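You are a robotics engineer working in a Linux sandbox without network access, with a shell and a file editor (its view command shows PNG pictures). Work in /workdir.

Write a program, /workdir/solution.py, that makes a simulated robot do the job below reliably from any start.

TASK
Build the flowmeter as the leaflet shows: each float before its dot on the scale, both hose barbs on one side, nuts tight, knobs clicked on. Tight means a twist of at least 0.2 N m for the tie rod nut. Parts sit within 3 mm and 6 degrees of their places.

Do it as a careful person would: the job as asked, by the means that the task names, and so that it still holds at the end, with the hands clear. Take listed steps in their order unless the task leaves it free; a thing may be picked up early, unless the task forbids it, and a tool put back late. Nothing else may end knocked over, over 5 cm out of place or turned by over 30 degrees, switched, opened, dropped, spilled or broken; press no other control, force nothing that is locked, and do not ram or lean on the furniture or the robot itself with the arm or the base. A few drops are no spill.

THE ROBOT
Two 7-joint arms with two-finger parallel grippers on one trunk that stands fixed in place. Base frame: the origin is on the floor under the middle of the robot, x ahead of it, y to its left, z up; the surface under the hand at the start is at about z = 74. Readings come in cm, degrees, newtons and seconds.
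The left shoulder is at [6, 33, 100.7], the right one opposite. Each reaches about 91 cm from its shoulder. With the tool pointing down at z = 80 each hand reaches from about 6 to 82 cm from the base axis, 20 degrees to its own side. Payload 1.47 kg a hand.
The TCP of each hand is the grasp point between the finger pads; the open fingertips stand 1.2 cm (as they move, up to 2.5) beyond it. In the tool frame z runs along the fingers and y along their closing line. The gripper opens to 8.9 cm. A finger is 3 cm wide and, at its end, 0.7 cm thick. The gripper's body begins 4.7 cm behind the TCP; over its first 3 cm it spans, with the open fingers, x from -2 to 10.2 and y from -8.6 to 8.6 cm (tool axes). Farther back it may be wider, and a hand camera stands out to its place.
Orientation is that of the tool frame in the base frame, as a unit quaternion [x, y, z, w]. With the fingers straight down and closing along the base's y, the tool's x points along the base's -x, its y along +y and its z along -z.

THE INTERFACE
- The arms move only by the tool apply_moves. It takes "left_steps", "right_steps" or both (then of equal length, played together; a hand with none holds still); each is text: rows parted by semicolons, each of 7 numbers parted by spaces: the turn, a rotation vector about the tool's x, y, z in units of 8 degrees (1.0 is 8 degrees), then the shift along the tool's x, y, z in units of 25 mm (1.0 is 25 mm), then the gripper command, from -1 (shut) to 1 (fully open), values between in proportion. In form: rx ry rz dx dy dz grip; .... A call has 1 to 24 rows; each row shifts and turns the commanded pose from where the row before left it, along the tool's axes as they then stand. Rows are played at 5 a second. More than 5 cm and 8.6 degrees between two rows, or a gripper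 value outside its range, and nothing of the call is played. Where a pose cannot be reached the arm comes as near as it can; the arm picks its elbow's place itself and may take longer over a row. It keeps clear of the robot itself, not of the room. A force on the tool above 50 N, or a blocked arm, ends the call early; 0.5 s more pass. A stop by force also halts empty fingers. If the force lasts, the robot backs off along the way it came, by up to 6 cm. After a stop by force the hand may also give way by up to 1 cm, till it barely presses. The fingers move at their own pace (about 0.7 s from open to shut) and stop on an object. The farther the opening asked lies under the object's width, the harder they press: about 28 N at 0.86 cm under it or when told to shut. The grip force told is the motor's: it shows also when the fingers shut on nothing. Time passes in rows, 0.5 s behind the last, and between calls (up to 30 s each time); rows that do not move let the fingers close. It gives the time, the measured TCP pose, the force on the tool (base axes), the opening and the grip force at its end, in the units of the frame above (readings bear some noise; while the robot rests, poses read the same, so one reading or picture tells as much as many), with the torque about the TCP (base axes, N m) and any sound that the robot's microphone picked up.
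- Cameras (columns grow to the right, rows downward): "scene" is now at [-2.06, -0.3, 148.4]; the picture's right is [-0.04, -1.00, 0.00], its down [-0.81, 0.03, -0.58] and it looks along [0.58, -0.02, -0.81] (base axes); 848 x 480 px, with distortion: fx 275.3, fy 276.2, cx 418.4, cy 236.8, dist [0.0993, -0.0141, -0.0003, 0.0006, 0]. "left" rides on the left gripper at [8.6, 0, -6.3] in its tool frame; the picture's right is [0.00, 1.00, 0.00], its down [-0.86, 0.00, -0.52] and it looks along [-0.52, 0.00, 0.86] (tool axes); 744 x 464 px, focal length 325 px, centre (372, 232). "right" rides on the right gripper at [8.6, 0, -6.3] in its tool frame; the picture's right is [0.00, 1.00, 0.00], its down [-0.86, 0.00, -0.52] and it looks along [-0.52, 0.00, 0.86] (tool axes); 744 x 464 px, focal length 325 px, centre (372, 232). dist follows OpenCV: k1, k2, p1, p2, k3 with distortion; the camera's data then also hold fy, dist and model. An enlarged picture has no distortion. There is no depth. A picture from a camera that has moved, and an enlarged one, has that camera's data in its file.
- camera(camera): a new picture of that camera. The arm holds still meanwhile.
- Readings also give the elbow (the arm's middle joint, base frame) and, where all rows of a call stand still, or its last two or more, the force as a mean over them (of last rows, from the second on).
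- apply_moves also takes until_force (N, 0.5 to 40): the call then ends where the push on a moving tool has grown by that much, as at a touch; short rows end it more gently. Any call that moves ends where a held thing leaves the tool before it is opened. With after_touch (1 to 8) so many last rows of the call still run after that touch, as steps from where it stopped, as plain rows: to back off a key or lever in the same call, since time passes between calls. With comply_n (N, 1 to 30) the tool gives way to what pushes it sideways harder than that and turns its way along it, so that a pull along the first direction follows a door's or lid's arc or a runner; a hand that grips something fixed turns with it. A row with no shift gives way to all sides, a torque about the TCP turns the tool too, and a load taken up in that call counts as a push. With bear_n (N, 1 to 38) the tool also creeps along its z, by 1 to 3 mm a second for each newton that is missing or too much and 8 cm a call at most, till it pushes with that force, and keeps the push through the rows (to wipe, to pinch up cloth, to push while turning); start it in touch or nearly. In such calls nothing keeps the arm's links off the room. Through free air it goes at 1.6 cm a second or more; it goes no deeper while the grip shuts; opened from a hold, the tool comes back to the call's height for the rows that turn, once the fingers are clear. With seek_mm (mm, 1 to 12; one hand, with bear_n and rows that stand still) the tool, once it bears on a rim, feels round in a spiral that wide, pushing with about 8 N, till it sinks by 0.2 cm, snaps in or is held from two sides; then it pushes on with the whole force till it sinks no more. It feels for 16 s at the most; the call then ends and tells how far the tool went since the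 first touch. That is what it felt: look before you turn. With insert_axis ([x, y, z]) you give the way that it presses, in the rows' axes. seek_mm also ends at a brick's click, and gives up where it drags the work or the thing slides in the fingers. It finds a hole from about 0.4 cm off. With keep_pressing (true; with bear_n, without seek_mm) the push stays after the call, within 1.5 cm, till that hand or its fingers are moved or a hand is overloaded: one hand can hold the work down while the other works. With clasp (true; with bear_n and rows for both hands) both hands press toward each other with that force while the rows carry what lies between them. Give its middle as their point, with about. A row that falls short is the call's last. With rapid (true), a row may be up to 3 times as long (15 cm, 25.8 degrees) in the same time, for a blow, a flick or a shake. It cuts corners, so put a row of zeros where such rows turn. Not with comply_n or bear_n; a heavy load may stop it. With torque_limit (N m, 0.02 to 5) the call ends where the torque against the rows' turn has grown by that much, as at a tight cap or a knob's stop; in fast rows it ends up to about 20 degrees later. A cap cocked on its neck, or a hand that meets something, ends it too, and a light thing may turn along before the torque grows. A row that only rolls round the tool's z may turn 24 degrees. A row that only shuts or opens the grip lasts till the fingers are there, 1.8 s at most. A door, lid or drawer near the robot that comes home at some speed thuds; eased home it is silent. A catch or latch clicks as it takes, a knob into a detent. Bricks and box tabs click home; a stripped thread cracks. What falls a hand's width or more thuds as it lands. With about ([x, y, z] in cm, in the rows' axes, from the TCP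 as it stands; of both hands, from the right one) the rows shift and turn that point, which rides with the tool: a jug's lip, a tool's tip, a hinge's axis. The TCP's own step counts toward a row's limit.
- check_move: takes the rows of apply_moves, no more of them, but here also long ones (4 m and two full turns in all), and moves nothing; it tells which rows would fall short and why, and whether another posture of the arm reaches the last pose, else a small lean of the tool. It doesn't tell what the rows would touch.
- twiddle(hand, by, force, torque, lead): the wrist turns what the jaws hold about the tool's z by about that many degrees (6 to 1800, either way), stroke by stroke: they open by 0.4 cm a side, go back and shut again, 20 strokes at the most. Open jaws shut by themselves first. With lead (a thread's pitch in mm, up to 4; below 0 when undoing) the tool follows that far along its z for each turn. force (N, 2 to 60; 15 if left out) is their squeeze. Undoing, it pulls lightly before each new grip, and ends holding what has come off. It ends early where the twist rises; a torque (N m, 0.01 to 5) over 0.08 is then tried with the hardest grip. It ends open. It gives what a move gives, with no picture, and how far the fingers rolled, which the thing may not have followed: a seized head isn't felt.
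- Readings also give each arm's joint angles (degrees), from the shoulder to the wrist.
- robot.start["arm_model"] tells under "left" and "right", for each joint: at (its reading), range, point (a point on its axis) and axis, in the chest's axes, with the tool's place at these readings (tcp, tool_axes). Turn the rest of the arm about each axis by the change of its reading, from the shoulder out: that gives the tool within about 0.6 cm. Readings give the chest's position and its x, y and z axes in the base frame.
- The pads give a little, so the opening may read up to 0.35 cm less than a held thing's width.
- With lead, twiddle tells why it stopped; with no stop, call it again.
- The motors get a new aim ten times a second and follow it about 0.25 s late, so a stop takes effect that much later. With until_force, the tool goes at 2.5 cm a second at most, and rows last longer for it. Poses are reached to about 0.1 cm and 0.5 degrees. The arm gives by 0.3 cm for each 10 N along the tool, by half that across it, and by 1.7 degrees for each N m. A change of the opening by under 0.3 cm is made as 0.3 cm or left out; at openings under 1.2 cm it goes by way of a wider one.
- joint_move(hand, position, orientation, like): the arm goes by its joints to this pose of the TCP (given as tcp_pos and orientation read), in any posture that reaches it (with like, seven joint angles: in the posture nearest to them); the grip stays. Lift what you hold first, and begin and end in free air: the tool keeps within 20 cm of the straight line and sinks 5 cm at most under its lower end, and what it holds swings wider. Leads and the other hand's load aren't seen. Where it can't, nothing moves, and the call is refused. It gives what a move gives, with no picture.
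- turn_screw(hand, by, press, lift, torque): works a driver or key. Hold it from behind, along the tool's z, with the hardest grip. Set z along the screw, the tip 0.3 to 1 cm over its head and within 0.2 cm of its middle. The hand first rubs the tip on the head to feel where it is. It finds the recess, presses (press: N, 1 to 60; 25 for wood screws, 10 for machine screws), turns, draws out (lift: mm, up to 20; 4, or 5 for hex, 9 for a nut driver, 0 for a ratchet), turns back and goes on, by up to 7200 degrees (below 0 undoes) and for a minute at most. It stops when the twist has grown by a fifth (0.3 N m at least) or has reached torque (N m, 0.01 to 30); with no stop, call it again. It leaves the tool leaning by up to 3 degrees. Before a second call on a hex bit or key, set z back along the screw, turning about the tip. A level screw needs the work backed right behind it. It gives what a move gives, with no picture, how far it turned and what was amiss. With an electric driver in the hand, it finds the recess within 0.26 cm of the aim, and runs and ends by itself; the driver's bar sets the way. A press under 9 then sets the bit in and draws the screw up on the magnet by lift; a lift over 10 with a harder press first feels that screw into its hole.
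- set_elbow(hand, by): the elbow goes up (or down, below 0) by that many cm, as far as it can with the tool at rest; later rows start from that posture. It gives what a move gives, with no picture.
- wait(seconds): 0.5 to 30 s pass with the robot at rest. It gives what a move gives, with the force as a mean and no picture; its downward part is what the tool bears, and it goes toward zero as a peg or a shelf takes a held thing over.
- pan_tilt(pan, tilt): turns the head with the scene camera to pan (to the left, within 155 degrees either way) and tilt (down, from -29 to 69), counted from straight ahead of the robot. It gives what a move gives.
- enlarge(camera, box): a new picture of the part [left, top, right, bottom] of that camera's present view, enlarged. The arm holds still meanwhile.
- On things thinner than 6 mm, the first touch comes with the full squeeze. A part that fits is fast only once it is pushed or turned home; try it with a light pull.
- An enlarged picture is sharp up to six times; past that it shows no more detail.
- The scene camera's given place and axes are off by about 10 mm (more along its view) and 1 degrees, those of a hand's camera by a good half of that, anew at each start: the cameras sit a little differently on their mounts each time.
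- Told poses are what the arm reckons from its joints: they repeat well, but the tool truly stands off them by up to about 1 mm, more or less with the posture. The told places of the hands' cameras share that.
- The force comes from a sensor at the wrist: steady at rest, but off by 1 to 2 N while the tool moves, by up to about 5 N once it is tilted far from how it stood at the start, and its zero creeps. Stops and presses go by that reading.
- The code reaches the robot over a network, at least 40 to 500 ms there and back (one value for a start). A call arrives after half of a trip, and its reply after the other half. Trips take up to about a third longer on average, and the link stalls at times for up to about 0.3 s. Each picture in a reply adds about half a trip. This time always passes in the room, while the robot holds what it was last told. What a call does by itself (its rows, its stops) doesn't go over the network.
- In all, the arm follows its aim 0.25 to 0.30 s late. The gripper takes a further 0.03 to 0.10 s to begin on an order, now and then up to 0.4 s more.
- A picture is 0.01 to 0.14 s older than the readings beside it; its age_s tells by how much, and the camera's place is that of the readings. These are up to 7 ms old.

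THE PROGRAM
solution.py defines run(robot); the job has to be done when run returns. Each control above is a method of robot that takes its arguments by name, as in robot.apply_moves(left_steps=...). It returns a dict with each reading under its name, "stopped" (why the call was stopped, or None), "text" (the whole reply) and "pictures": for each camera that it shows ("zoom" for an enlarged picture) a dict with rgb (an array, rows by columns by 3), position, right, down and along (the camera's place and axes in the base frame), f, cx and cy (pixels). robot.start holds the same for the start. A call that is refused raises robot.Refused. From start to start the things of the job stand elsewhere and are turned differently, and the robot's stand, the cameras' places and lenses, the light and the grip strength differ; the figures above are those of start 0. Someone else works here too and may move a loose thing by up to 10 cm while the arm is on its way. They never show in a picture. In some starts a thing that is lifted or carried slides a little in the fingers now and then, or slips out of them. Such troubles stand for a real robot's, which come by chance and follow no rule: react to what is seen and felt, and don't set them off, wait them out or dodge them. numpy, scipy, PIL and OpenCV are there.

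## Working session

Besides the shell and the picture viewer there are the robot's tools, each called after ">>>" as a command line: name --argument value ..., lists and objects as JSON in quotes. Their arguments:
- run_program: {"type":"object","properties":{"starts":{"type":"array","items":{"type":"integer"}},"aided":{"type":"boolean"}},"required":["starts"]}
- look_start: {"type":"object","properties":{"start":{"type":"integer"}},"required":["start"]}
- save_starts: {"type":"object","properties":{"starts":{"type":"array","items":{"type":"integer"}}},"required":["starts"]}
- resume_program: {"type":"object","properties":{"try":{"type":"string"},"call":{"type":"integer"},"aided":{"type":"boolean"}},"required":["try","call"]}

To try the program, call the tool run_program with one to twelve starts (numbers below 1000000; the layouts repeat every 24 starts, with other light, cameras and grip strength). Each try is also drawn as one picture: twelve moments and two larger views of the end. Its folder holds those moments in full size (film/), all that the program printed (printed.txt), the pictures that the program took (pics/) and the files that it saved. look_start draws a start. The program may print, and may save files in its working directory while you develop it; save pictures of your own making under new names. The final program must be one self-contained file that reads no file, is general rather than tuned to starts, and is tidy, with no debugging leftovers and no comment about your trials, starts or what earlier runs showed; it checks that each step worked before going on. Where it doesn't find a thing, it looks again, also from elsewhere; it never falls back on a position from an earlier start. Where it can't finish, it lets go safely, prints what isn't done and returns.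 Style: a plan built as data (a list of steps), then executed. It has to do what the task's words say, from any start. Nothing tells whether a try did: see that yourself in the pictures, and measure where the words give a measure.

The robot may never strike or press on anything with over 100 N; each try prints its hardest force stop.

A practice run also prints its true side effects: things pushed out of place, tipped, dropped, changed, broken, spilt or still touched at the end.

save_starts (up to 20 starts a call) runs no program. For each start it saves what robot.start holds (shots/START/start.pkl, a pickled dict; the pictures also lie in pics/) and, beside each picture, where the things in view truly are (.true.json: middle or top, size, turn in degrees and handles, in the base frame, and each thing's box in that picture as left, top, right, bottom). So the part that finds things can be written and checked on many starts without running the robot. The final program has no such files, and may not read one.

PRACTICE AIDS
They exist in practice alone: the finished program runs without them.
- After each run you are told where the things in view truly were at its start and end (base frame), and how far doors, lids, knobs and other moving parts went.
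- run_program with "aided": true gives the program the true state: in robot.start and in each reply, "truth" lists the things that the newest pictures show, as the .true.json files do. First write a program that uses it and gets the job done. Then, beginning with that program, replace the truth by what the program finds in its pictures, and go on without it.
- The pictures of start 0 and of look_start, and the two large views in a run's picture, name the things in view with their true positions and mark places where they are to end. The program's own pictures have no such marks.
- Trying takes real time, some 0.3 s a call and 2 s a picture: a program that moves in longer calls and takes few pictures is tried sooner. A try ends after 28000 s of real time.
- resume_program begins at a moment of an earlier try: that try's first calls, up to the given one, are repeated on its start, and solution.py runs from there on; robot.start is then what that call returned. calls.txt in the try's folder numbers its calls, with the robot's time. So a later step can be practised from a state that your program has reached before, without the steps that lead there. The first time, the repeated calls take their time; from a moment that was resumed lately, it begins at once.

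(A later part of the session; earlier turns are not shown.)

```bash
cd /workdir && cat src/06_planning.py
```

```text
# ---------------------------------------------------------------- planning

SPINS = np.array([turn(Z, angle) for angle in range(0, 360, 15)])
LOOK_HEIGHT, ROD_LOOK_HEIGHT = 4.5, 7.0
OVER_ALL = TABLE + ROD_TOP + 5  # a height at which the fingers pass over the whole flowmeter
SIDESTEPS = np.vstack([[0, 0]] + [circle(radius, 0, 100)[0][:, :2] for radius in (3, 6, 10, 15)])
LEDGES = np.array([0, 0.6, 1.2, 1.55])  # heights of the low edges that a fallen part may lie against
DRAGS = circle(2.8, 0, 100)[0]
BRINK = 1.8  # how far inside the rim the middle of a plate lies that is to be scooped up
SPREAD = 7.0  # the opening with which the fingertips slide and turn a plate
SQUARE = grid(*[spaced(-5.4, 5.4, 1.8)] * 2, [0])  # points under a lying plate
SLIDE_UNITS = np.array([1, 1, 1 / 7])  # what a cm along x or y and a degree count in a plate's way
TRUNK = Box((-30, 20), (-52, 52), (0, 73.3))  # the part of the robot that carries the arms' columns
PAD_EDGE = np.vstack([grid(spaced(-1.57, 1.57, 0.3), [0], [0]), grid((-1.57, 1.57), [0], spaced(-3, 0, 0.3))])


@dataclass
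class Goal:
    """A part is to be let go in one of these poses. It comes from above. The other fields are as for a Seat."""
    poses: np.ndarray
    level: float = TABLE
    rim: float = np.inf
    lean: float = 65.0
    firm: bool = True
    push: float = 3.0
    entry: float = 0.4  # how far it goes down after it meets what takes it
    slack: float = 1.0  # how much higher it may come to rest
    seat: Seat = None

    @property
    def hover(self):
        return self.entry + 2.2


@dataclass
class Transfer:
    """One hand takes a thing at the pose pick, carries it in the pose hold, and lets it go at the pose place."""
    cost: float
    arm: "Arm"
    thing: Thing
    hold: np.ndarray
    pick: np.ndarray
    place: np.ndarray
    goal: Goal


@dataclass
class Course:
    """A tow of the base: the rod's x, the bearing and the length. Things in the way must first leave the ground."""
    rod: float
    bearing: float
    length: float
    arm: "Arm"
    grip: np.ndarray
    in_the_way: list
    ground: np.ndarray


@dataclass
class Stroke:
    """Fingertips bear on a thing in the pose start, and drag it through the motions."""
    arm: "Arm"
    start: np.ndarray
    opening: float
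    motions: list


def slant(plate):
    """How far a plate's face is from upright."""
    return abs(angle_between(plate.pose[:3, 1], Z) - 90)


def lies_flat(thing):
    return thing.kind in PLATES and carry(thing.pose, thing.kind.shape.corners)[:, 2].max() < TABLE + 1


def spot_of(plate):
    """The place on the table under a lying plate's middle, as a level pose whose x points to the plate's top."""
    return flat(*plate.middle[:2], TABLE, heading_of(plate.pose[:3, 2]))


def place_of(spot, near=(0, 0, 0)):
    """A spot's x, y and heading, this within half a turn of that of the place near."""
    return np.append(spot[:2, 3], near[2] + wrap(heading_of(spot[:3, 0]) - near[2]))


def spots_at(places):
    return flats(np.insert(places[:, :2], 2, TABLE, axis=1), places[:, 2])


def laid(plate, spot):
    """The pose of a lying plate on that spot."""
    face_up = turn(Y, 90) @ turn(Z, 90 * np.sign(plate.pose[2, 1]))
    return spot @ shift(z=plate.kind.width / 2) @ face_up @ frame(-plate.kind.shape.middle)


def scoop(plate, pick):
    """The opening, and two poses, that bring the fingers round the top of a fallen plate.

    On its further way to the pose pick the lower finger raises the plate, if that lies too flat to be held.
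    """
    normal, top = pick[:3, 1] * np.sign(pick[2, 1]), plate.pose[:3, 2]
    raised = unit(top - normal * (top @ normal))
    steep = np.tan(np.radians(angle_between(raised, top)))
    under = frame(plate.kind.shape.high[2] * (top - raised) + 1.5 * steep * normal) @ pick
    return plate.kind.opening + 2.2 * steep, [frame(3.5 * raised) @ under, under]


def touching(point, height, pitches=(0, 15, -15, 30, -30)):
    """Poses of the fingertips that point down at that place."""
    return np.concatenate([shift(*point, height) @ SPINS @ turn(Y, 180 + pitch) for pitch in pitches])


def spun(kind, pose):
    """The poses that are the same to a part and leave the fingers' closing line level."""
    poses = pose @ SPINS if kind.round else pose[None]
    return poses[np.abs(poses[:, 2, 1]) < max(0.2, np.abs(poses[:, 2, 1]).min() + 0.01)]


def seat_goal(seat, base):
    entry = seat.mouth - seat.place[2] - seat.drop
    return Goal(spun(seat.kind, base @ shift(*seat.place) @ shift(z=seat.drop)), base[2, 3] + seat.level, seat.rim,
                seat.lean, seat.firm, seat.push, entry, np.clip(0.45 * entry, 0.3, 0.45), seat)


def lean_of(poses):
    return np.degrees(np.arccos(np.clip(-poses[..., 2, 2], -1, 1)))


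def alike(poses, pose, angle):
    """Which of the poses are near that pose and turned from it by less than the angle."""
    return ((np.linalg.norm(poses[:, :3, 3] - pose[:3, 3], axis=1) < 9)
            & (np.linalg.norm(rotation_vector(inverse(pose) @ poses), axis=1) < angle))


class Space:
    """The room that things, the table and the robot's trunk leave to an arm."""

    def __init__(self, bench, arms, without=()):
        self.bench, self.arms, self.things = bench, arms, bench.cloud(without)
        column, feet = cylinder(10, 62, 108).surface(2.5), [arm.chain.shoulder * (1, 1, 0) for arm in arms]
        neck = cylinder(4, 62, 150).surface(2.5) + np.mean(feet, axis=0) - 10 * X
        self.cloud = np.vstack([self.things, neck] + [column + foot for foot in feet])

    def gap(self, shape, pose, above=-np.inf, within=3.0):
        """How near a shape comes to anything that is higher than above."""
        points = self.cloud[(np.linalg.norm(self.cloud - carry(pose, shape.middle), axis=1) < shape.radius + within)
                            & (self.cloud[:, 2] > above)]
        points = (points - pose[:3, 3]) @ pose[:3, :3]
        points = points[np.all((points > shape.low - within) & (points < shape.high + within), axis=1)]
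        to_table = carry(pose, shape.corners)[:, 2].min() - TABLE if above < TABLE - 1 else within
        return min(shape.distance(points).min(initial=within), to_table)

    def arm_gap(self, chain, posture):
        """How near the forearm and the wrist come to things, to the other arm's column or to the table."""
        joints = chain.forward(posture[None])[1][0]
        centres = joints[4] + spaced(0, 1, 0.2)[:, None] * (joints[3] - joints[4])
        to_things = np.linalg.norm(self.things[::5, None] - centres, axis=2).min(initial=20)
        other, = (arm.chain.shoulder for arm in self.arms if arm.chain is not chain)
        to_column = np.linalg.norm((centres - other)[:, :2], axis=1).min()
        return min(to_things - 9, to_column - 21, centres[:, 2].min() - TABLE - 7)

    def at_work(self, pose, opening):
        """The hand's least gap where it comes straight down to work. The fingers may come close to what is below."""
        tips = carry(pose, fingers(opening).corners)[:, 2].min()
        return min(self.gap(fingers(opening), pose, above=tips - 0.05), self.gap(BODY, pose) - 0.6)

    def under_way(self, pose, opening, load):
        """The least gap of the hand and of what it holds."""
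        shapes = [(fingers(opening), pose), (BODY, pose)] + ([(load.kind.shape, pose @ load.pose)] if load else [])
        return min(self.gap(shape, at) for shape, at in shapes)

    def lets_scoop(self, plate, chain, posture, pick):
        """Whether the fingers can get round the top of a fallen plate. Beyond the rim they may go below the table."""
        opening, poses = scoop(plate, pick)
        postures, strain = chain.solve(poses, posture)
        jaws = fingers(round(opening, 1))
        points = carry(poses[1], np.vstack([jaws.cloud, BODY.corners]))
        return (np.isfinite(strain).all() and postures[:, 3].max() < 162 and TRUNK.distance(points).min() > 1.5
                and ((points[:, 2] > TABLE + 0.1) | (self.bench.inland(points) < -0.6)).all()
                and all(self.gap(jaws, pose, TABLE) > 0.05 and self.gap(BODY, pose, TABLE) > 2
                        for pose in (*poses, between(poses[1], pick, 0.5))))

    def sight(self, eye, focus):
        """A cost for things near a line of sight, and for a line that is nearly level."""
        ray, offsets = unit(eye - focus), self.things - focus
        along = offsets @ ray
        amid = (along > 2.2) & (along < np.linalg.norm(eye - focus))
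        miss = np.linalg.norm(offsets[amid] - along[amid, None] * ray, axis=1).min(initial=2.0)
        return (2 - miss) ** 2 + (max(0, angle_between(ray, Z) - 65) / 12) ** 2


@dataclass
class Site:
    """Where a hand is to work: its opening, from how much higher it looks first, at what, and an easy lean."""
    opening: float
    raised: float
    focus: np.ndarray
    easy_lean: float
    least_gap: float = 0.05
    plate: Thing = None  # the fallen plate that is to be taken there

    @classmethod
    def of_thing(cls, thing):
        return cls(thing.kind.release, LOOK_HEIGHT, carry(thing.pose, np.mean(thing.kind.zone) * Z), 35,
                   plate=thing if thing.fallen and thing.kind in PLATES else None)

    @classmethod
    def of_goal(cls, goal, kind):
        return cls(kind.release, goal.hover, goal.poses[0, :3, 3] + goal.entry * Z, 22)

    def rate(self, arm, poses, shunned):
        """Postures for these poses of the hand, and their costs. Poses near shunned ones cost more."""
        postures, costs = np.zeros((len(poses), 7)), np.full(len(poses), np.inf)
        near = np.linalg.norm(carry(poses, [-WRIST * Z])[:, 0] - arm.chain.shoulder, axis=1) < FULL_STRETCH + 8
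        if near.any():
            above, high = arm.chain.solve(shift(z=self.raised) @ poses[near])
            postures[near], low = arm.chain.solve(poses[near], above)
            costs[near] = (low + high) / 2
        costs += (lean_of(poses) / self.easy_lean) ** 2 + 0.15 * (lean_of(poses) > 3)
        costs += np.minimum(25 * np.abs(poses[:, 2, 1]), 6)
        costs += 0.002 * np.abs(postures[:, 6] - arm.posture[6]) + 0.6 * ~alike(poses, arm.aim, 5)
        return postures, costs + 2.0 * sum(alike(poses, pose, 35) for pose in shunned)

    def cheapest(self, space, arm, poses, postures, costs, bound):
        """The best of these poses once the hand's room and view are counted, as (cost, pose)."""
        best = (bound, None)
        for index in np.argsort(costs):
            if costs[index] >= best[0]:
                break
            gap, eye = space.at_work(poses[index], self.opening), (poses[index] @ MOUNT)[:3, 3] + self.raised * Z
            if gap < self.least_gap:
                continue
            cost = costs[index] + 2.5 * max(0, 1.2 - gap) ** 2 + space.sight(eye, self.focus)
            if cost < best[0] and space.arm_gap(arm.chain, postures[index]) > 1.5 and (
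                    not self.plate or space.lets_scoop(self.plate, arm.chain, postures[index], poses[index])):
                best = (cost, poses[index])
        return best


def best_hold(kind, pitch, aside, limits):
    """The hold with that pitch that gets the most of a part between the pads, aside of their middle, and that length.

    Each limit (the part's pose, level, rim) keeps the pads above that level within rim of the part's axis.
    """
    pitched = turn(Y, 180 + pitch)
    tips = grid(spaced(-1.6, 1.6, 0.08), [0], spaced(kind.zone[0] - 0.8, kind.zone[1] + 0.6, 0.05))
    edges = tips[:, None] + carry(pitched, PAD_EDGE)
    free = np.ones(len(tips), bool)
    for pose, level, rim in limits:
        free &= ((edges @ pose[2, :3] + pose[2, 3] > level + 0.17) | (np.abs(edges[..., 0]) > rim)).all(1)
    axis = (grid([0], [0], spaced(*kind.zone, 0.05)) - tips[:, None]) @ pitched[:3, :3]
    covered = (np.abs(axis[..., 0]) < 1.35) & (axis[..., 2] < -0.1) & (axis[..., 2] > -3.6)
    lengths = 0.05 * covered.sum(1) * free
    middles = (axis * covered[..., None]).sum(1) / np.maximum(covered.sum(1), 1)[:, None]
    astray = (0.2 + abs(aside)) * np.abs(middles[:, 0] - aside)
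    best = np.argmax(np.minimum(lengths, 1) + 0.3 * lengths - astray + 0.05 * middles[:, 2] - 2 * (lengths < 0.3))
    return inverse(frame(tips[best]) @ pitched @ shift(z=-fingertip(kind.width))), lengths[best]


def grips(thing, goal, floor=TABLE, aside=0):
    """The ways to hold a thing for a goal, each as (cost, hold, the hand's poses at the start, those at the goal)."""
    kind, starts = thing.kind, spun(thing.kind, thing.pose)
    if kind in PLATES:
        raising = -np.sign(thing.pose[2, 1]) * np.unique(np.maximum(slant(thing) - np.array([45, 60]), 0))
        starts = np.array([thing.pose @ turn(X, roll) for roll in (raising if thing.fallen else (0, -4.5, 4.5))])
    for flip, pitch in grid((0,) if kind.round else (0, 180), np.arange(-180, 180, 7.5)):
        facing = turn(Z, flip) @ turn(Y, 180 + pitch)
        begin, end = starts[lean_of(starts @ facing) < 65], goal.poses[lean_of(goal.poses @ facing) < goal.lean]
        if not len(begin) or not len(end):
            continue
        hold, length = best_hold(kind, pitch, aside, [(begin[0] @ turn(Z, flip), floor, np.inf),
                                                      (end[0] @ turn(Z, flip), goal.level, goal.rim)])
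        for offset in kind.offsets if length > 0.28 else ():
            held = hold @ turn(Z, flip) @ shift(-offset)
            if BODY.distance(carry(held, kind.shape.cloud)).min() > 0.5:
                cost = 2 * max(0, 1 - length) + 0.1 * abs(offset)
                yield cost, held, begin @ inverse(held), end @ inverse(held)


def plan_route(space, arm, goal, opening):
    """Legs, each a list of poses, that take the hand to the goal: up, across and down. None if there are none."""
    def gap(pose):
        return space.under_way(pose, opening, arm.load)

    def climb(pose, posture, height):
        """A pose at that height that is reached in a straight line, and its posture."""
        rise, need = max(0.0, height - pose[2, 3]), np.clip(gap(pose) - 0.35, 0.05, 1.2) if gap(pose) > 0.1 else -np.inf
        vias = np.array([shift(*offset, rise) @ pose for offset in SIDESTEPS])
        postures, strain = arm.chain.solve(vias, posture)
        for index in np.argsort(strain + np.linalg.norm(SIDESTEPS, axis=1) / 2)[:min(12, np.isfinite(strain).sum())]:
            shares = spaced(0, 1, 1.5 / (apart(pose, vias[index])[0] + 1e-3))[1:]
            if gap(vias[index]) > 2 and all(gap(between(pose, vias[index], share)) > need for share in shares):
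                return vias[index], postures[index]
        return None

    end, strain = arm.chain.solve(goal)
    if np.isinf(strain[0]):
        raise Setback("a pose is out of reach")
    lowest = max(goal[2, 3], arm.aim[2, 3]) if arm.load else OVER_ALL
    for height in lowest + np.array([0, 2, 4, 6, 8, 11, 14, 17, 21, 26]):
        up, down = climb(arm.aim, arm.posture, height), climb(goal, end[0], height)
        if not up or not down:
< truncated lines 306-433 >
...arm, poses, *site.rate(arm, poses, self.shunned), np.inf)[1]
        return None

    def lookout(self, arm, point, suits=None):
        """A pose of the hand for a close look at a point. suits tells which directions from it to the eye will do."""
        poses = np.concatenate([frame(point + height * Z) @ SPINS @ turn(Y, 180 + pitch) @ shift(z=-2.5)
                                for pitch, height in grid((-30, -15, 0, 15, 30), (2.5, 6))])
        if suits:
            poses = poses[suits(unit((poses @ MOUNT)[:, :3, 3] - point))]
        site = Site(arm.opening, 0.0, point, 35, 0.8)
        _, pose = site.cheapest(self.space(), arm, poses, *site.rate(arm, poses, self.shunned + [arm.aim]), np.inf)
        if pose is None:
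            raise Setback("there is no room for a close look")
        return pose

    # -- dragging what cannot be taken

    def stroke(self, thing, tips, opening, motions, costs=0.0):
        """The best way to drag a thing through motions with the fingertips in one of the poses tips, or None."""
        space, poses = self.space(thing), tips @ shift(z=-fingertip(opening))
        space.cloud = np.vstack([space.cloud] + [carry(inverse(motion), space.cloud) for motion in motions])
        site, options = Site(opening, LOOK_HEIGHT, tips[0, :3, 3], 11), []
        for arm in self.arms:
            postures, total = site.rate(arm, poses, self.shunned)
            later = postures
            for motion in motions:
                later, strain = arm.chain.solve(motion @ poses, later)
                total += strain / len(motions)
            options.append((*site.cheapest(space, arm, poses, postures, total + costs, 30.0), arm))
        _, pose, arm = min(options, key=lambda option: option[0])
        return None if pose is None else Stroke(arm, pose, opening, motions)

    def dragging(self, thing):
        """A stroke of the shut fingertips that drags a thing away from what hems it in, or else jogs it. Or None."""
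        space, cloud, shape = self.space(thing), carry(thing.pose, thing.kind.shape.cloud), thing.kind.shape

        def merit(way):
            room = sum(space.gap(shape, frame(share * way) @ thing.pose, cloud[:, 2].min() + 0.2)
                       for share in (0.1, 0.2, 0.4, 0.7, 1))
            inland = self.bench.inland(thing.middle + way)
            return room + min(8, inland - way @ way / 4) / 2 + 5 * min(0, inland - shape.radius - 1)

        def pull(way):
            if thing.kind.round:
                spots, radius = thing.middle + np.outer((0, 0.4, 0.9), unit(way)), shape.high[0] + 0.1
            elif thing.kind is BLOCK:
                spots, radius = carry(thing.pose, grid((-6.3, 6.3), [0], [1.2])), 1.2
            else:
                downhill = unit(thing.pose[:3, 1] * (1, 1, 0)) * np.copysign(1, thing.pose[2, 1])
                face = thing.middle + np.outer((3.3, 1.5, 0), downhill)
                top = thing.middle - downhill * 5.3 * np.sin(np.radians(slant(thing)))
                top = top + np.outer((0, -3.5, 3.5), np.cross(downhill, Z))
                spots, radius = [*face[:3 * (slant(thing) > 38)], *top[:3 * (slant(thing) < 50)]], 1.0
            under = cKDTree(cloud[:, :2]).query_ball_point(np.array(spots)[:, :2], radius)
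            tips = np.concatenate([touching(spot[:2], cloud[rows, 2].max(), range(-45, 46, 15))
                                   for spot, rows in zip(spots, under) if rows])
            return self.stroke(thing, tips, 0.0, [frame(way / 2), frame(way)], 2 * np.abs(tips[:, :3, 1] @ unit(way)))

        ways = sorted(DRAGS * (1 if thing.kind.round else 2), key=merit, reverse=True)
        return next(filter(None, (pull(share * way) for share in (1, 0.35) for way in ways[:4])), None)

    def rolling(self, block):
        """A stroke that tips the block off its side, by the edge that is nearest to its bottom, or None."""
        way = -unit(block.pose[:3, 2] * (1, 1, 0))
        if self.space(block).gap(block.kind.shape, frame(3.3 * way) @ block.pose, TABLE + 0.2) < 0.1:
            return None
        edges = carry(block.pose, grid((-6.3, 6.3), [np.sign(block.pose[2, 1]) * block.kind.shape.high[1]], [0]))
        tips = np.concatenate([touching(edge[:2], edge[2], [0]) for edge in edges])
        tips[:, :3, 3] += np.outer(np.abs(way @ tips[:, :3, :2]) @ (1.57, 0.7) - 0.6, way)
        return self.stroke(block, tips, 0.0, [frame(1.5 * way), frame(3 * way)])

    def slide_tolls(self, plate, places):
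        """What it costs a lying plate to pass over places, given as x, y and heading."""
        square = carry(spots_at(places), SQUARE)
        small = [thing for thing in self.bench.things if thing.kind.colour or thing.kind is BLOCK]
        tolls = 1 + (np.maximum(7 - self.bench.inland(places), 0) / 3) ** 2
        for without, margin, toll in (([], 0.7, 2), (small, 0.5, 20), (small, 2.0, 0.4), (small, 4.0, 0.1)):
            tolls += toll * (Relief(self.bench.cloud([plate, *without]), margin).at(square) > TABLE + 0.1).sum(1)
        return tolls

    def brink(self, plate, goal):
        """The handiest spot at the rim from which a lying plate can be brought to a goal."""
        spots = np.array([edge @ shift(-BRINK) @ turn(Z, skew)
                          for edge in self.bench.free_edges() for skew in (0, -25, 25, -45, 45)])
        start, was = place_of(spot_of(plate)), plate.pose
        ways = np.array([place_of(spot, start) for spot in spots]) - start
        tolls = self.slide_tolls(plate, (start + np.concatenate(np.multiply.outer(spaced(0, 1, 0.1), ways))))
        tolls = tolls.reshape(-1, len(spots))
        costs = np.minimum(tolls, 5).mean(0) * np.linalg.norm(ways * SLIDE_UNITS, axis=1) + 4 * tolls[-1]
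        costs[TRUNK.distance(carry(spots, 8 * X)[:, 0]) < 2.5] = np.inf
        for _ in range(60):
            best = np.argmin(costs)
            costs[np.linalg.norm((ways - ways[best]) * SLIDE_UNITS, axis=1) < 5] = np.inf
            plate.pose = laid(plate, spots[best])
            transfer, plate.pose = self.transfer(plate, goal), was
            if transfer:
                return spots[best]
        raise Setback(f"there is no place to scoop up the {plate.kind.name}")

    def slide_way(self, plate, brink):
        """The spots over which a lying plate is best slid to the brink."""
        start = place_of(spot_of(plate))
        ends = np.array([start, place_of(brink, start)]) * SLIDE_UNITS
        nodes = grid(*(np.arange(low, high, 2 * CELL) for low, high in
                       zip(ends.min(0) - (18, 18, 6), ends.max(0) + (18, 18, 6))))
        nodes = nodes[self.bench.inland(nodes) > BRINK]
        return spots_at(cheapest_way(nodes, self.slide_tolls(plate, nodes / SLIDE_UNITS), *ends) / SLIDE_UNITS)

    def sliding(self, plate, way):
        """A stroke of the spread fingertips that takes a lying plate over the first part of its way, or None."""
        tips = touching(carry(way[0], -X)[:2], TABLE + plate.kind.width)
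        pace = np.hypot(*np.multiply(apart(way[0], way[1]), SLIDE_UNITS[1:]))
        strokes = (self.stroke(plate, tips, SPREAD, [way[round(index)] @ inverse(way[0]) for index in
                                                     spaced(0, 1, 0.2)[1:] * min(len(way) - 1, length / pace)])
                   for length in (11, 7, 4, 2))
        return next(filter(None, strokes), None)

    # -- halts on the table

    def halts(self, thing, stance, arms, keep_out=np.zeros((0, 3)), drop=0.0):
        """Goals on bare parts of the table where a thing may be put down, the handiest for these arms first."""
        bench, shape = self.bench, thing.kind.shape
        spots = GROUND[bench.bare & (bench.inland(GROUND) > 3)][::5]
        headings = range(0, 360 if stance == 90 or not thing.kind.round else 1, 30)
        poses = np.array([resting(thing.kind, stance, 0, 0, heading) for heading in headings])
        length = (shape.high - shape.middle) * (Z if thing.kind.round else X)
        spine = carry(poses, shape.middle + np.outer(spaced(-1, 1, 3 / length.sum()), length)) + spots[:, None, None]
        taken = cKDTree(np.vstack([bench.cloud([thing])[::3], keep_out])[:, :2])
        room = np.minimum(taken.query(spine[..., :2])[0] - shape.high[1], bench.inland(spine) - 2).min(-1)
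        costs = 0.3 * np.maximum(0, 8 - room.max(1)) ** 1.5 + 0.02 * np.linalg.norm(spots - thing.middle, axis=1)
        for arm in arms:
            costs += ((np.linalg.norm((spots - arm.chain.shoulder)[:, :2], axis=1) - 50) / 12) ** 2
        costs[room.max(1) < 2] = np.inf
        for _ in range(8):
            if np.isfinite(costs).any():
                best = np.argmin(costs)
                costs[np.linalg.norm(spots - spots[best], axis=1) < 6] = np.inf
                roomy = shift(*spots[best, :2], drop) @ poses[room[best] >= np.clip(room[best].max() - 1, 2, 4)]
                yield Goal(np.concatenate([spun(thing.kind, pose) for pose in roomy]), firm=not drop)

    def detour(self, thing, goal):
        """A transfer on the table after which a part can be brought to its goal, or None."""
        now, was = stance_of(thing.pose), thing.pose
        arms = [self.nearest_arm(point) for point in (thing.middle, goal.poses[0, :3, 3])]
        asides = next((asides for asides in ((0,), (-1, 1))
                       if self.transfer(thing, Goal(spun(thing.kind, was)), asides)), None)
        if thing.kind in PLATES or not asides:
            return None
        for stance in [now] if any(asides) else {0: [0], 90: [90, 0], 180: [90, 180]}[now]:
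            drop = 0.7 * (stance != now and thing.kind in SMALL)
            for halt in self.halts(thing, stance, arms, drop=drop):
                options, groups = [], min(6, len(halt.poses)) if stance == 90 or not thing.kind.round else 1
                for poses in np.array_split(halt.poses, groups):
                    if first := self.transfer(thing, replace(halt, poses=poses), asides):
                        thing.pose = shift(z=-drop) @ first.place @ first.hold
                        second = self.transfer(thing, goal)
                        thing.pose = was
                        if second or now == 180 or any(asides):
                            options.append((first.cost + (second.cost if second else 25), first))
                if options:
                    return min(options, key=lambda option: option[0])[1]
        return None

    def clearing(self, thing, toward, keep_out):
        """A transfer that takes a thing off the ground that is to be kept free, or None."""
        arms = [self.nearest_arm(point) for point in (thing.middle, toward)]
        transfers = (self.transfer(thing, halt) for halt in self.halts(thing, stance_of(thing.pose), arms, keep_out))
        return next(filter(None, transfers), None)

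    # -- drawing the base within reach

    def remoteness(self, poses):
        """For poses of the base: a cost for its rods, columns and slots being far from the arms that serve them."""
        def beyond(points, reach, source=None):
            away = [np.linalg.norm((carry(poses, points) - arm.chain.shoulder)[..., :2], axis=-1)
                    for arm in ([self.nearest_arm(source.middle)] if source else self.arms)]
            return (np.maximum(np.min(away, axis=0) - reach, 0) ** 2).sum(-1)

        return (beyond(grid(RODS, [0], [0]), 61.5) + beyond(grid(COLUMNS, [0], [0]), 72, self.bench.one(RACK))
                + beyond(grid([0], (-SLOT, SLOT), [0]), 64, self.bench.one(STAND)))

    def tow_series(self, base):
        """Series of one or two rows of TOWS that are worth their effort, the best first, with the things they sweep."""
        others = [thing for thing in self.bench.things if thing is not base and not thing.on]
        outlines = [1.5 * np.unique(np.round(carry(thing.pose, thing.kind.shape.cloud) * (1, 1, 0) / 1.5), axis=0)
                    for thing in others]
        points, firsts = np.vstack(outlines) + TABLE * Z, np.cumsum([0] + [len(outline) for outline in outlines[:-1]])
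        tolls = np.array([5 if thing.kind.colour else 12 if thing.kind is BLOCK else 1e4 for thing in others])

        def gaps(poses):
            return np.minimum.reduceat(FOOTPRINT.distance(carry(inverse(poses), points)), firsts, axis=-1)

        def onward(pose, swept):
            """For each tow from a pose: where the base ends, the things swept by then, and the cost of both."""
            poses = pose @ TOW_MOTIONS
            over_the_rim = self.bench.inland(carry(poses, FOOTPRINT.surface(30))).min(1) < 1.5
            hits = np.column_stack([gaps(poses) < margins, over_the_rim]).reshape(-1, len(TOW_LENGTHS), len(others) + 1)
            hits = np.logical_or.accumulate(hits, axis=1).reshape(len(poses), -1)
            swept = swept | hits[:, :-1]
            return poses, swept, self.remoteness(poses) + swept @ tolls + 1e4 * hits[:, -1]

        margins = np.minimum([10 if thing.kind is LEAFLET else 2.5 for thing in others], gaps(base.pose) - 0.5)
        series, efforts, worth = [], 3 + 0.1 * TOWS[:, 2], self.remoteness(base.pose) - 3
        for first, (pose, swept, cost) in enumerate(zip(*onward(base.pose, False))):
            if swept @ tolls + efforts[first] < worth and cost < 1e4:
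                _, both, costs = onward(pose, swept)
                second = np.argmin(costs + efforts)
                series += [(cost + efforts[first], [first], swept),
                           (costs[second] + efforts[first] + efforts[second], [first, second], both[second])]
        return [(TOWS[rows], [thing for thing, hit in zip(others, swept) if hit])
                for cost, rows, swept in sorted(series, key=lambda entry: entry[0]) if cost < worth]

    def course(self, base):
        """The next tow that brings the base nearer, or None if there is no need or no way."""
        space = self.space()
        for tows, swept in self.tow_series(base)[:20]:
            rod = Thing(ROD, base.pose @ shift(tows[0, 0]))
            way = carry(base.pose @ tow(*tows[0]), tows[0, 0] * X) - rod.pose[:3, 3]
            poses = np.concatenate([begin for _, _, begin, _ in grips(rod, Goal(spun(ROD, rod.pose), lean=50))])
            site, options = replace(Site.of_thing(rod), raised=ROD_LOOK_HEIGHT), []
            for arm in self.arms:
                postures, costs = site.rate(arm, poses, self.shunned)
                costs += site.rate(arm, shift(*way) @ poses, ())[1]
                options.append((*site.cheapest(space, arm, poses, postures, costs, 30.0), arm))
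            _, grip, arm = min(options, key=lambda option: option[0])
            if grip is not None:
                passed = [base.pose]
                for x, bearing, length in tows:
                    passed += [passed[-1] @ tow(x, bearing, part) for part in spaced(0, length, 2)]
                ground = carry(np.array(passed), FOOTPRINT.surface(2.0) * (1.1, 1.2, 0)).reshape(-1, 3)
                return Course(*tows[0], arm, grip, swept, ground)
        return None
```

```bash
cd /workdir && sed -n 300,440p src/06_planning.py; cat src/10_plan.py
```

```text
    if np.isinf(strain[0]):
        raise Setback("a pose is out of reach")
    lowest = max(goal[2, 3], arm.aim[2, 3]) if arm.load else OVER_ALL
    for height in lowest + np.array([0, 2, 4, 6, 8, 11, 14, 17, 21, 26]):
        up, down = climb(arm.aim, arm.posture, height), climb(goal, end[0], height)
        if not up or not down:
            continue
        postures = up[1] + spaced(0, 1, 3 / (np.abs(down[1] - up[1]).max() + 1))[1:, None] * (down[1] - up[1])
        across = list(arm.chain.forward(postures)[0])[:-1]
        if all(gap(pose) > 2 for pose in across) and all(space.arm_gap(arm.chain, q) > 2 for q in postures[::3]):
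            return [[up[0]], across + [down[0]], [goal]]
    return None


def cheapest_way(spots, tolls, start, end):
    """A smooth line over some of the spots from start to end, along which the tolls add up to the least."""
    tree = cKDTree(spots)
    links = tree.sparse_distance_matrix(tree, 4.6 * CELL, output_type="coo_matrix")
    links.data *= tolls[links.row] + tolls[links.col]
    first, last = tree.query([start, end])[1]
    way, onward = [first], dijkstra(links, indices=last, return_predecessors=True)[1]
    while onward[way[-1]] >= 0:
        way.append(onward[way[-1]])
    corners = np.vstack([start, spots[way[1:-1]], end])
    marks = np.append(0, np.cumsum(np.linalg.norm(np.diff(corners, axis=0), axis=1)))
    line = np.column_stack([np.interp(np.linspace(0, marks[-1], 100), marks, values) for values in corners.T])
    padded = np.pad(line, ((99, 99), (0, 0)), "reflect", reflect_type="odd")
    return gaussian_filter1d(padded, 150 / max(marks[-1], 6), axis=0)[99:-99]


def low_route(space, arm, goal):
    """Legs that carry a load low and over bare table, where it takes least harm if it slips. None if there are none."""
    chain, start, end = arm.chain, arm.aim[:3, 3] * (1, 1, 0), goal[:3, 3] * (1, 1, 0)
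    final, strain = chain.solve(goal)
    if np.isinf(strain[0]) or np.linalg.norm(end - start) < 4:
        return None
    postures = np.linspace(arm.posture, final[0], 200)
    swing = chain.forward(postures)[0]
    load = carry(arm.load.pose, arm.load.kind.shape.cloud)
    points = np.vstack([load, fingers(arm.load.kind.width).cloud, BODY.cloud])

    def distances(spots):
        return np.linalg.norm(spots - start, axis=1), np.linalg.norm(spots - end, axis=1)

    def hand_over(spots):
        """For each spot: the hand's pose over it, at height zero, and a posture that is near that."""
        gone, left = distances(spots)
        stage = np.round(199 * np.clip((gone / (gone + left) - 0.12) / 0.68, 0, 1)).astype(int)
        poses = swing[stage]
        veer = heading_of(spots - chain.shoulder) - heading_of(poses[:, :3, 3] - chain.shoulder)
        veer = wrap(veer) * np.minimum(np.minimum(stage, 199 - stage) / 50, 1)
        poses[:, :3, 3] = 0
        return flats(spots, veer) @ poses, postures[stage]

    spots = GROUND.reshape(*GROUND_SHAPE, 3)[::2, ::2].reshape(-1, 3) * (1, 1, 0)
    spots = spots[sum(distances(spots)) < np.linalg.norm(end - start) + 45]
    poses, wide = hand_over(spots)[0], Relief(space.cloud, 2.5)
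    poses[:, 2, 3] = wide.lift(poses, points[np.unique(np.round(points / 2.5), axis=0, return_index=True)[1]])
    wrists = carry(poses, [-WRIST * Z])[:, 0] - chain.shoulder
    tolls = (1 + 0.4 * (poses[:, 2, 3] - poses[:, 2, 3].min()) + 6 * (wide.at(spots) > TABLE + 0.5)
             + (np.maximum(14 - space.bench.inland(spots), 0) / 4) ** 2
             + (np.maximum(np.linalg.norm(wrists, axis=1) - FULL_STRETCH + 7, 0) / 1.5) ** 2
             + (np.maximum(28 - np.linalg.norm(wrists[:, :2], axis=1), 0) / 2) ** 2)
    line = cheapest_way(spots, tolls, start, end)
    poses, seeds = hand_over(line)
    heights = Relief(space.cloud, 1.25).lift(poses, points) + 1.5
    heights[[0, -1]] = np.maximum(heights[[0, -1]], (arm.aim[2, 3], goal[2, 3]))
    ramps = 2 * np.linalg.norm(line[1] - line[0]) * np.abs(np.arange(len(line))[:, None] - np.arange(len(line)))
    poses[:, 2, 3] = (heights - ramps).max(1)
    postures, strain = chain.solve(poses, seeds)
    if np.isinf(strain).any() or np.abs(np.diff(postures, axis=0)).max() > 20 or any(
            space.arm_gap(chain, posture) < 1.5 for posture in postures[::6]):
        return None
    return [[poses[0]], list(poses[1:]), [goal]]


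def tow(rod, bearing, length):
    """How the base moves when the rod at x = rod is drawn along a straight way: the rest follows like a trailer."""
    lag = np.degrees(2 * np.arctan(np.tan(np.radians(bearing / 2)) * np.exp(-length / 16.5)))
    return flat(rod, 0, 0, bearing) @ shift(length * np.sign(rod)) @ turn(Z, -lag) @ shift(-rod)


TOW_LENGTHS = np.arange(2, 21, 2)
TOWS = grid(RODS, range(-105, 106, 15), TOW_LENGTHS)
TOW_MOTIONS = np.array([tow(*row) for row in TOWS])
FOOTPRINT = Box((-11, 11), (-5, 5), (-1, 1))


class Planner:
    """Chooses hands, holds and poses. It avoids hand poses near the shunned ones, which have led to setbacks."""

    def __init__(self, bench, arms):
        self.bench, self.arms, self.shunned = bench, arms, []

    def space(self, *without):
        return Space(self.bench, self.arms, without)

    def nearest_arm(self, point):
        return min(self.arms, key=lambda arm: np.linalg.norm(arm.chain.shoulder - point))

    def transfer(self, thing, goal, asides=(0,)):
        """The best way for one hand to bring a thing to a goal, or None."""
        space, start, end = self.space(thing), Site.of_thing(thing), Site.of_goal(goal, thing.kind)
        foot = max(TABLE, carry(thing.pose, thing.kind.shape.cloud)[:, 2].min())
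        floors = foot + LEDGES if (thing.fallen or any(asides)) and thing.kind not in PLATES else [TABLE]
        ways = [way for floor, aside in grid(floors, asides) for way in grips(thing, goal, floor, aside)]
        best, bound, options = None, 25.0, []
        if not ways:
            return None
        for arm in self.arms:
            rated = []
            for site, column in ((start, 2), (end, 3)):
                poses = np.concatenate([way[column] for way in ways])
                cuts = np.cumsum([len(way[column]) for way in ways])[:-1]
                rated.append(zip(*(np.split(values, cuts) for values in (poses, *site.rate(arm, poses, self.shunned)))))
            options += [(way[0] + 0.4 * arm.parked, arm, way[1], *ends) for way, *ends in zip(ways, *rated)]
        options.sort(key=lambda option: option[0] + option[3][2].min() + option[4][2].min())
        for cost, arm, hold, picks, places in options:
            if cost + picks[2].min() + places[2].min() >= bound:
                break
            placing, place = end.cheapest(space, arm, *places, bound - cost - picks[2].min())
            if place is not None:
                picking, pick = start.cheapest(space, arm, *picks, bound - cost - placing)
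                if pick is not None:
                    bound = cost + placing + picking
                    best = Transfer(bound, arm, thing, hold, pick, place, goal)
        return best

    def placing(self, arm, goal):
        """The best pose in which a hand lets go of its load at a goal, or None."""
        poses, site = goal.poses @ inverse(arm.load.pose), replace(Site.of_goal(goal, arm.load.kind), least_gap=-0.25)
        poses = poses[lean_of(poses) < goal.lean + 10]
        if len(poses):
            return site.cheapest(self.space(), arm, poses, *site.rate(arm, poses, self.shunned), np.inf)[1]
        return None

    def lookout(self, arm, point, suits=None):
        """A pose of the hand for a close look at a point. suits tells which directions from it to the eye will do."""
        poses = np.concatenate([frame(point + height * Z) @ SPINS @ turn(Y, 180 + pitch) @ shift(z=-2.5)
                                for pitch, height in grid((-30, -15, 0, 15, 30), (2.5, 6))])
        if suits:


# ---------------------------------------------------------------- the plan

@dataclass
class Step:
    name: str
    skill: callable
    seat: Seat = None


ATTEMPTS, PATIENCE_S = 12, 1500
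PLAN = [
    Step("look round", Builder.look_round),
    Step("base within reach", Builder.draw_near),
    *(Step(f"seal cup {n}", Builder.install, Seat(CUP, (x, 0, FLOOR), DECK, DECK, drop=0.35, firm=False))
      for n, x in enumerate(COLUMNS, 1)),
    *(Step(f"flow tube {n}", Builder.install, Seat(TUBE, (x, 0, 2.6), 4.5, 4.5, into=CUP, lean=40))
      for n, x in enumerate(COLUMNS, 1)),
    *(Step(f"float {n}", Builder.drop_float, Seat(None, (x, 0, 5.2), 13.1, 13.1, 0.85, TUBE, 7.3, firm=False, push=5))
      for n, x in enumerate(COLUMNS, 1)),
    *(Step(f"float stop {n}", Builder.install, Seat(STOP, (x, 0, 12.4), 13.1, 13.1, 0.45, TUBE))
      for n, x in enumerate(COLUMNS, 1)),
    Step("tube guard", Builder.install, Seat(GUARD, (0, -SLOT, FLOOR), DECK, DECK, lean=50, push=4)),
    Step("scale plate", Builder.install, Seat(SCALE, (0, SLOT, FLOOR), DECK, DECK, lean=50, push=4)),
    Step("valve block", Builder.install, Seat(BLOCK, (0, 0, SHOULDER), ROD_TOP, SHOULDER, lean=40, push=6)),
    *(Step(f"nut {n}", Builder.screw_on, Seat(NUT, (x, 0, 15.7), ROD_TOP, ROD_TOP, drop=0.7, lean=1, push=4))
      for n, x in enumerate(RODS, 1)),
    *(Step(f"knob {n}", Builder.click_on, Seat(KNOB, (x, 0, 16.15), 17.1, 16.5, into=BLOCK, drop=0.35, lean=1))
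      for n, x in enumerate(COLUMNS, 1)),
    Step("stand back", Builder.stand_back),
]


def carry_out(builder, step):
    """Does a step, and begins it anew after each setback. Tells whether it is done."""
    builder.planner.shunned, builder.missed, begun = [], set(), builder.link.time
    mark(builder, step)  # DEV
    for attempt in range(ATTEMPTS):
        try:
            if attempt:
                builder.recover(step)
            if step.seat is None:
                step.skill(builder)
                return True
            if not builder.bench.occupant(step.seat):
                step.skill(builder, step.seat)
            builder.confirm(step.seat)
            return True
        except (Setback, ValueError, LookupError, cv2.error) as setback:
            print(f"{step.name}: {setback}")
            log(traceback.format_exc()) if not isinstance(setback, Setback) else None  # DEV
            if attempt > 2 and builder.link.time > begun + PATIENCE_S:
                break
    return False


def run(robot):
    builder = Builder(robot)
    steps = begin(builder, PLAN)  # DEV
    for number, step in enumerate(steps):
        if not carry_out(builder, step):
            builder.give_up()
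            print("Not done:", ", ".join(step.name for step in PLAN[number:]))
            return
    print("The flowmeter is built.")
```

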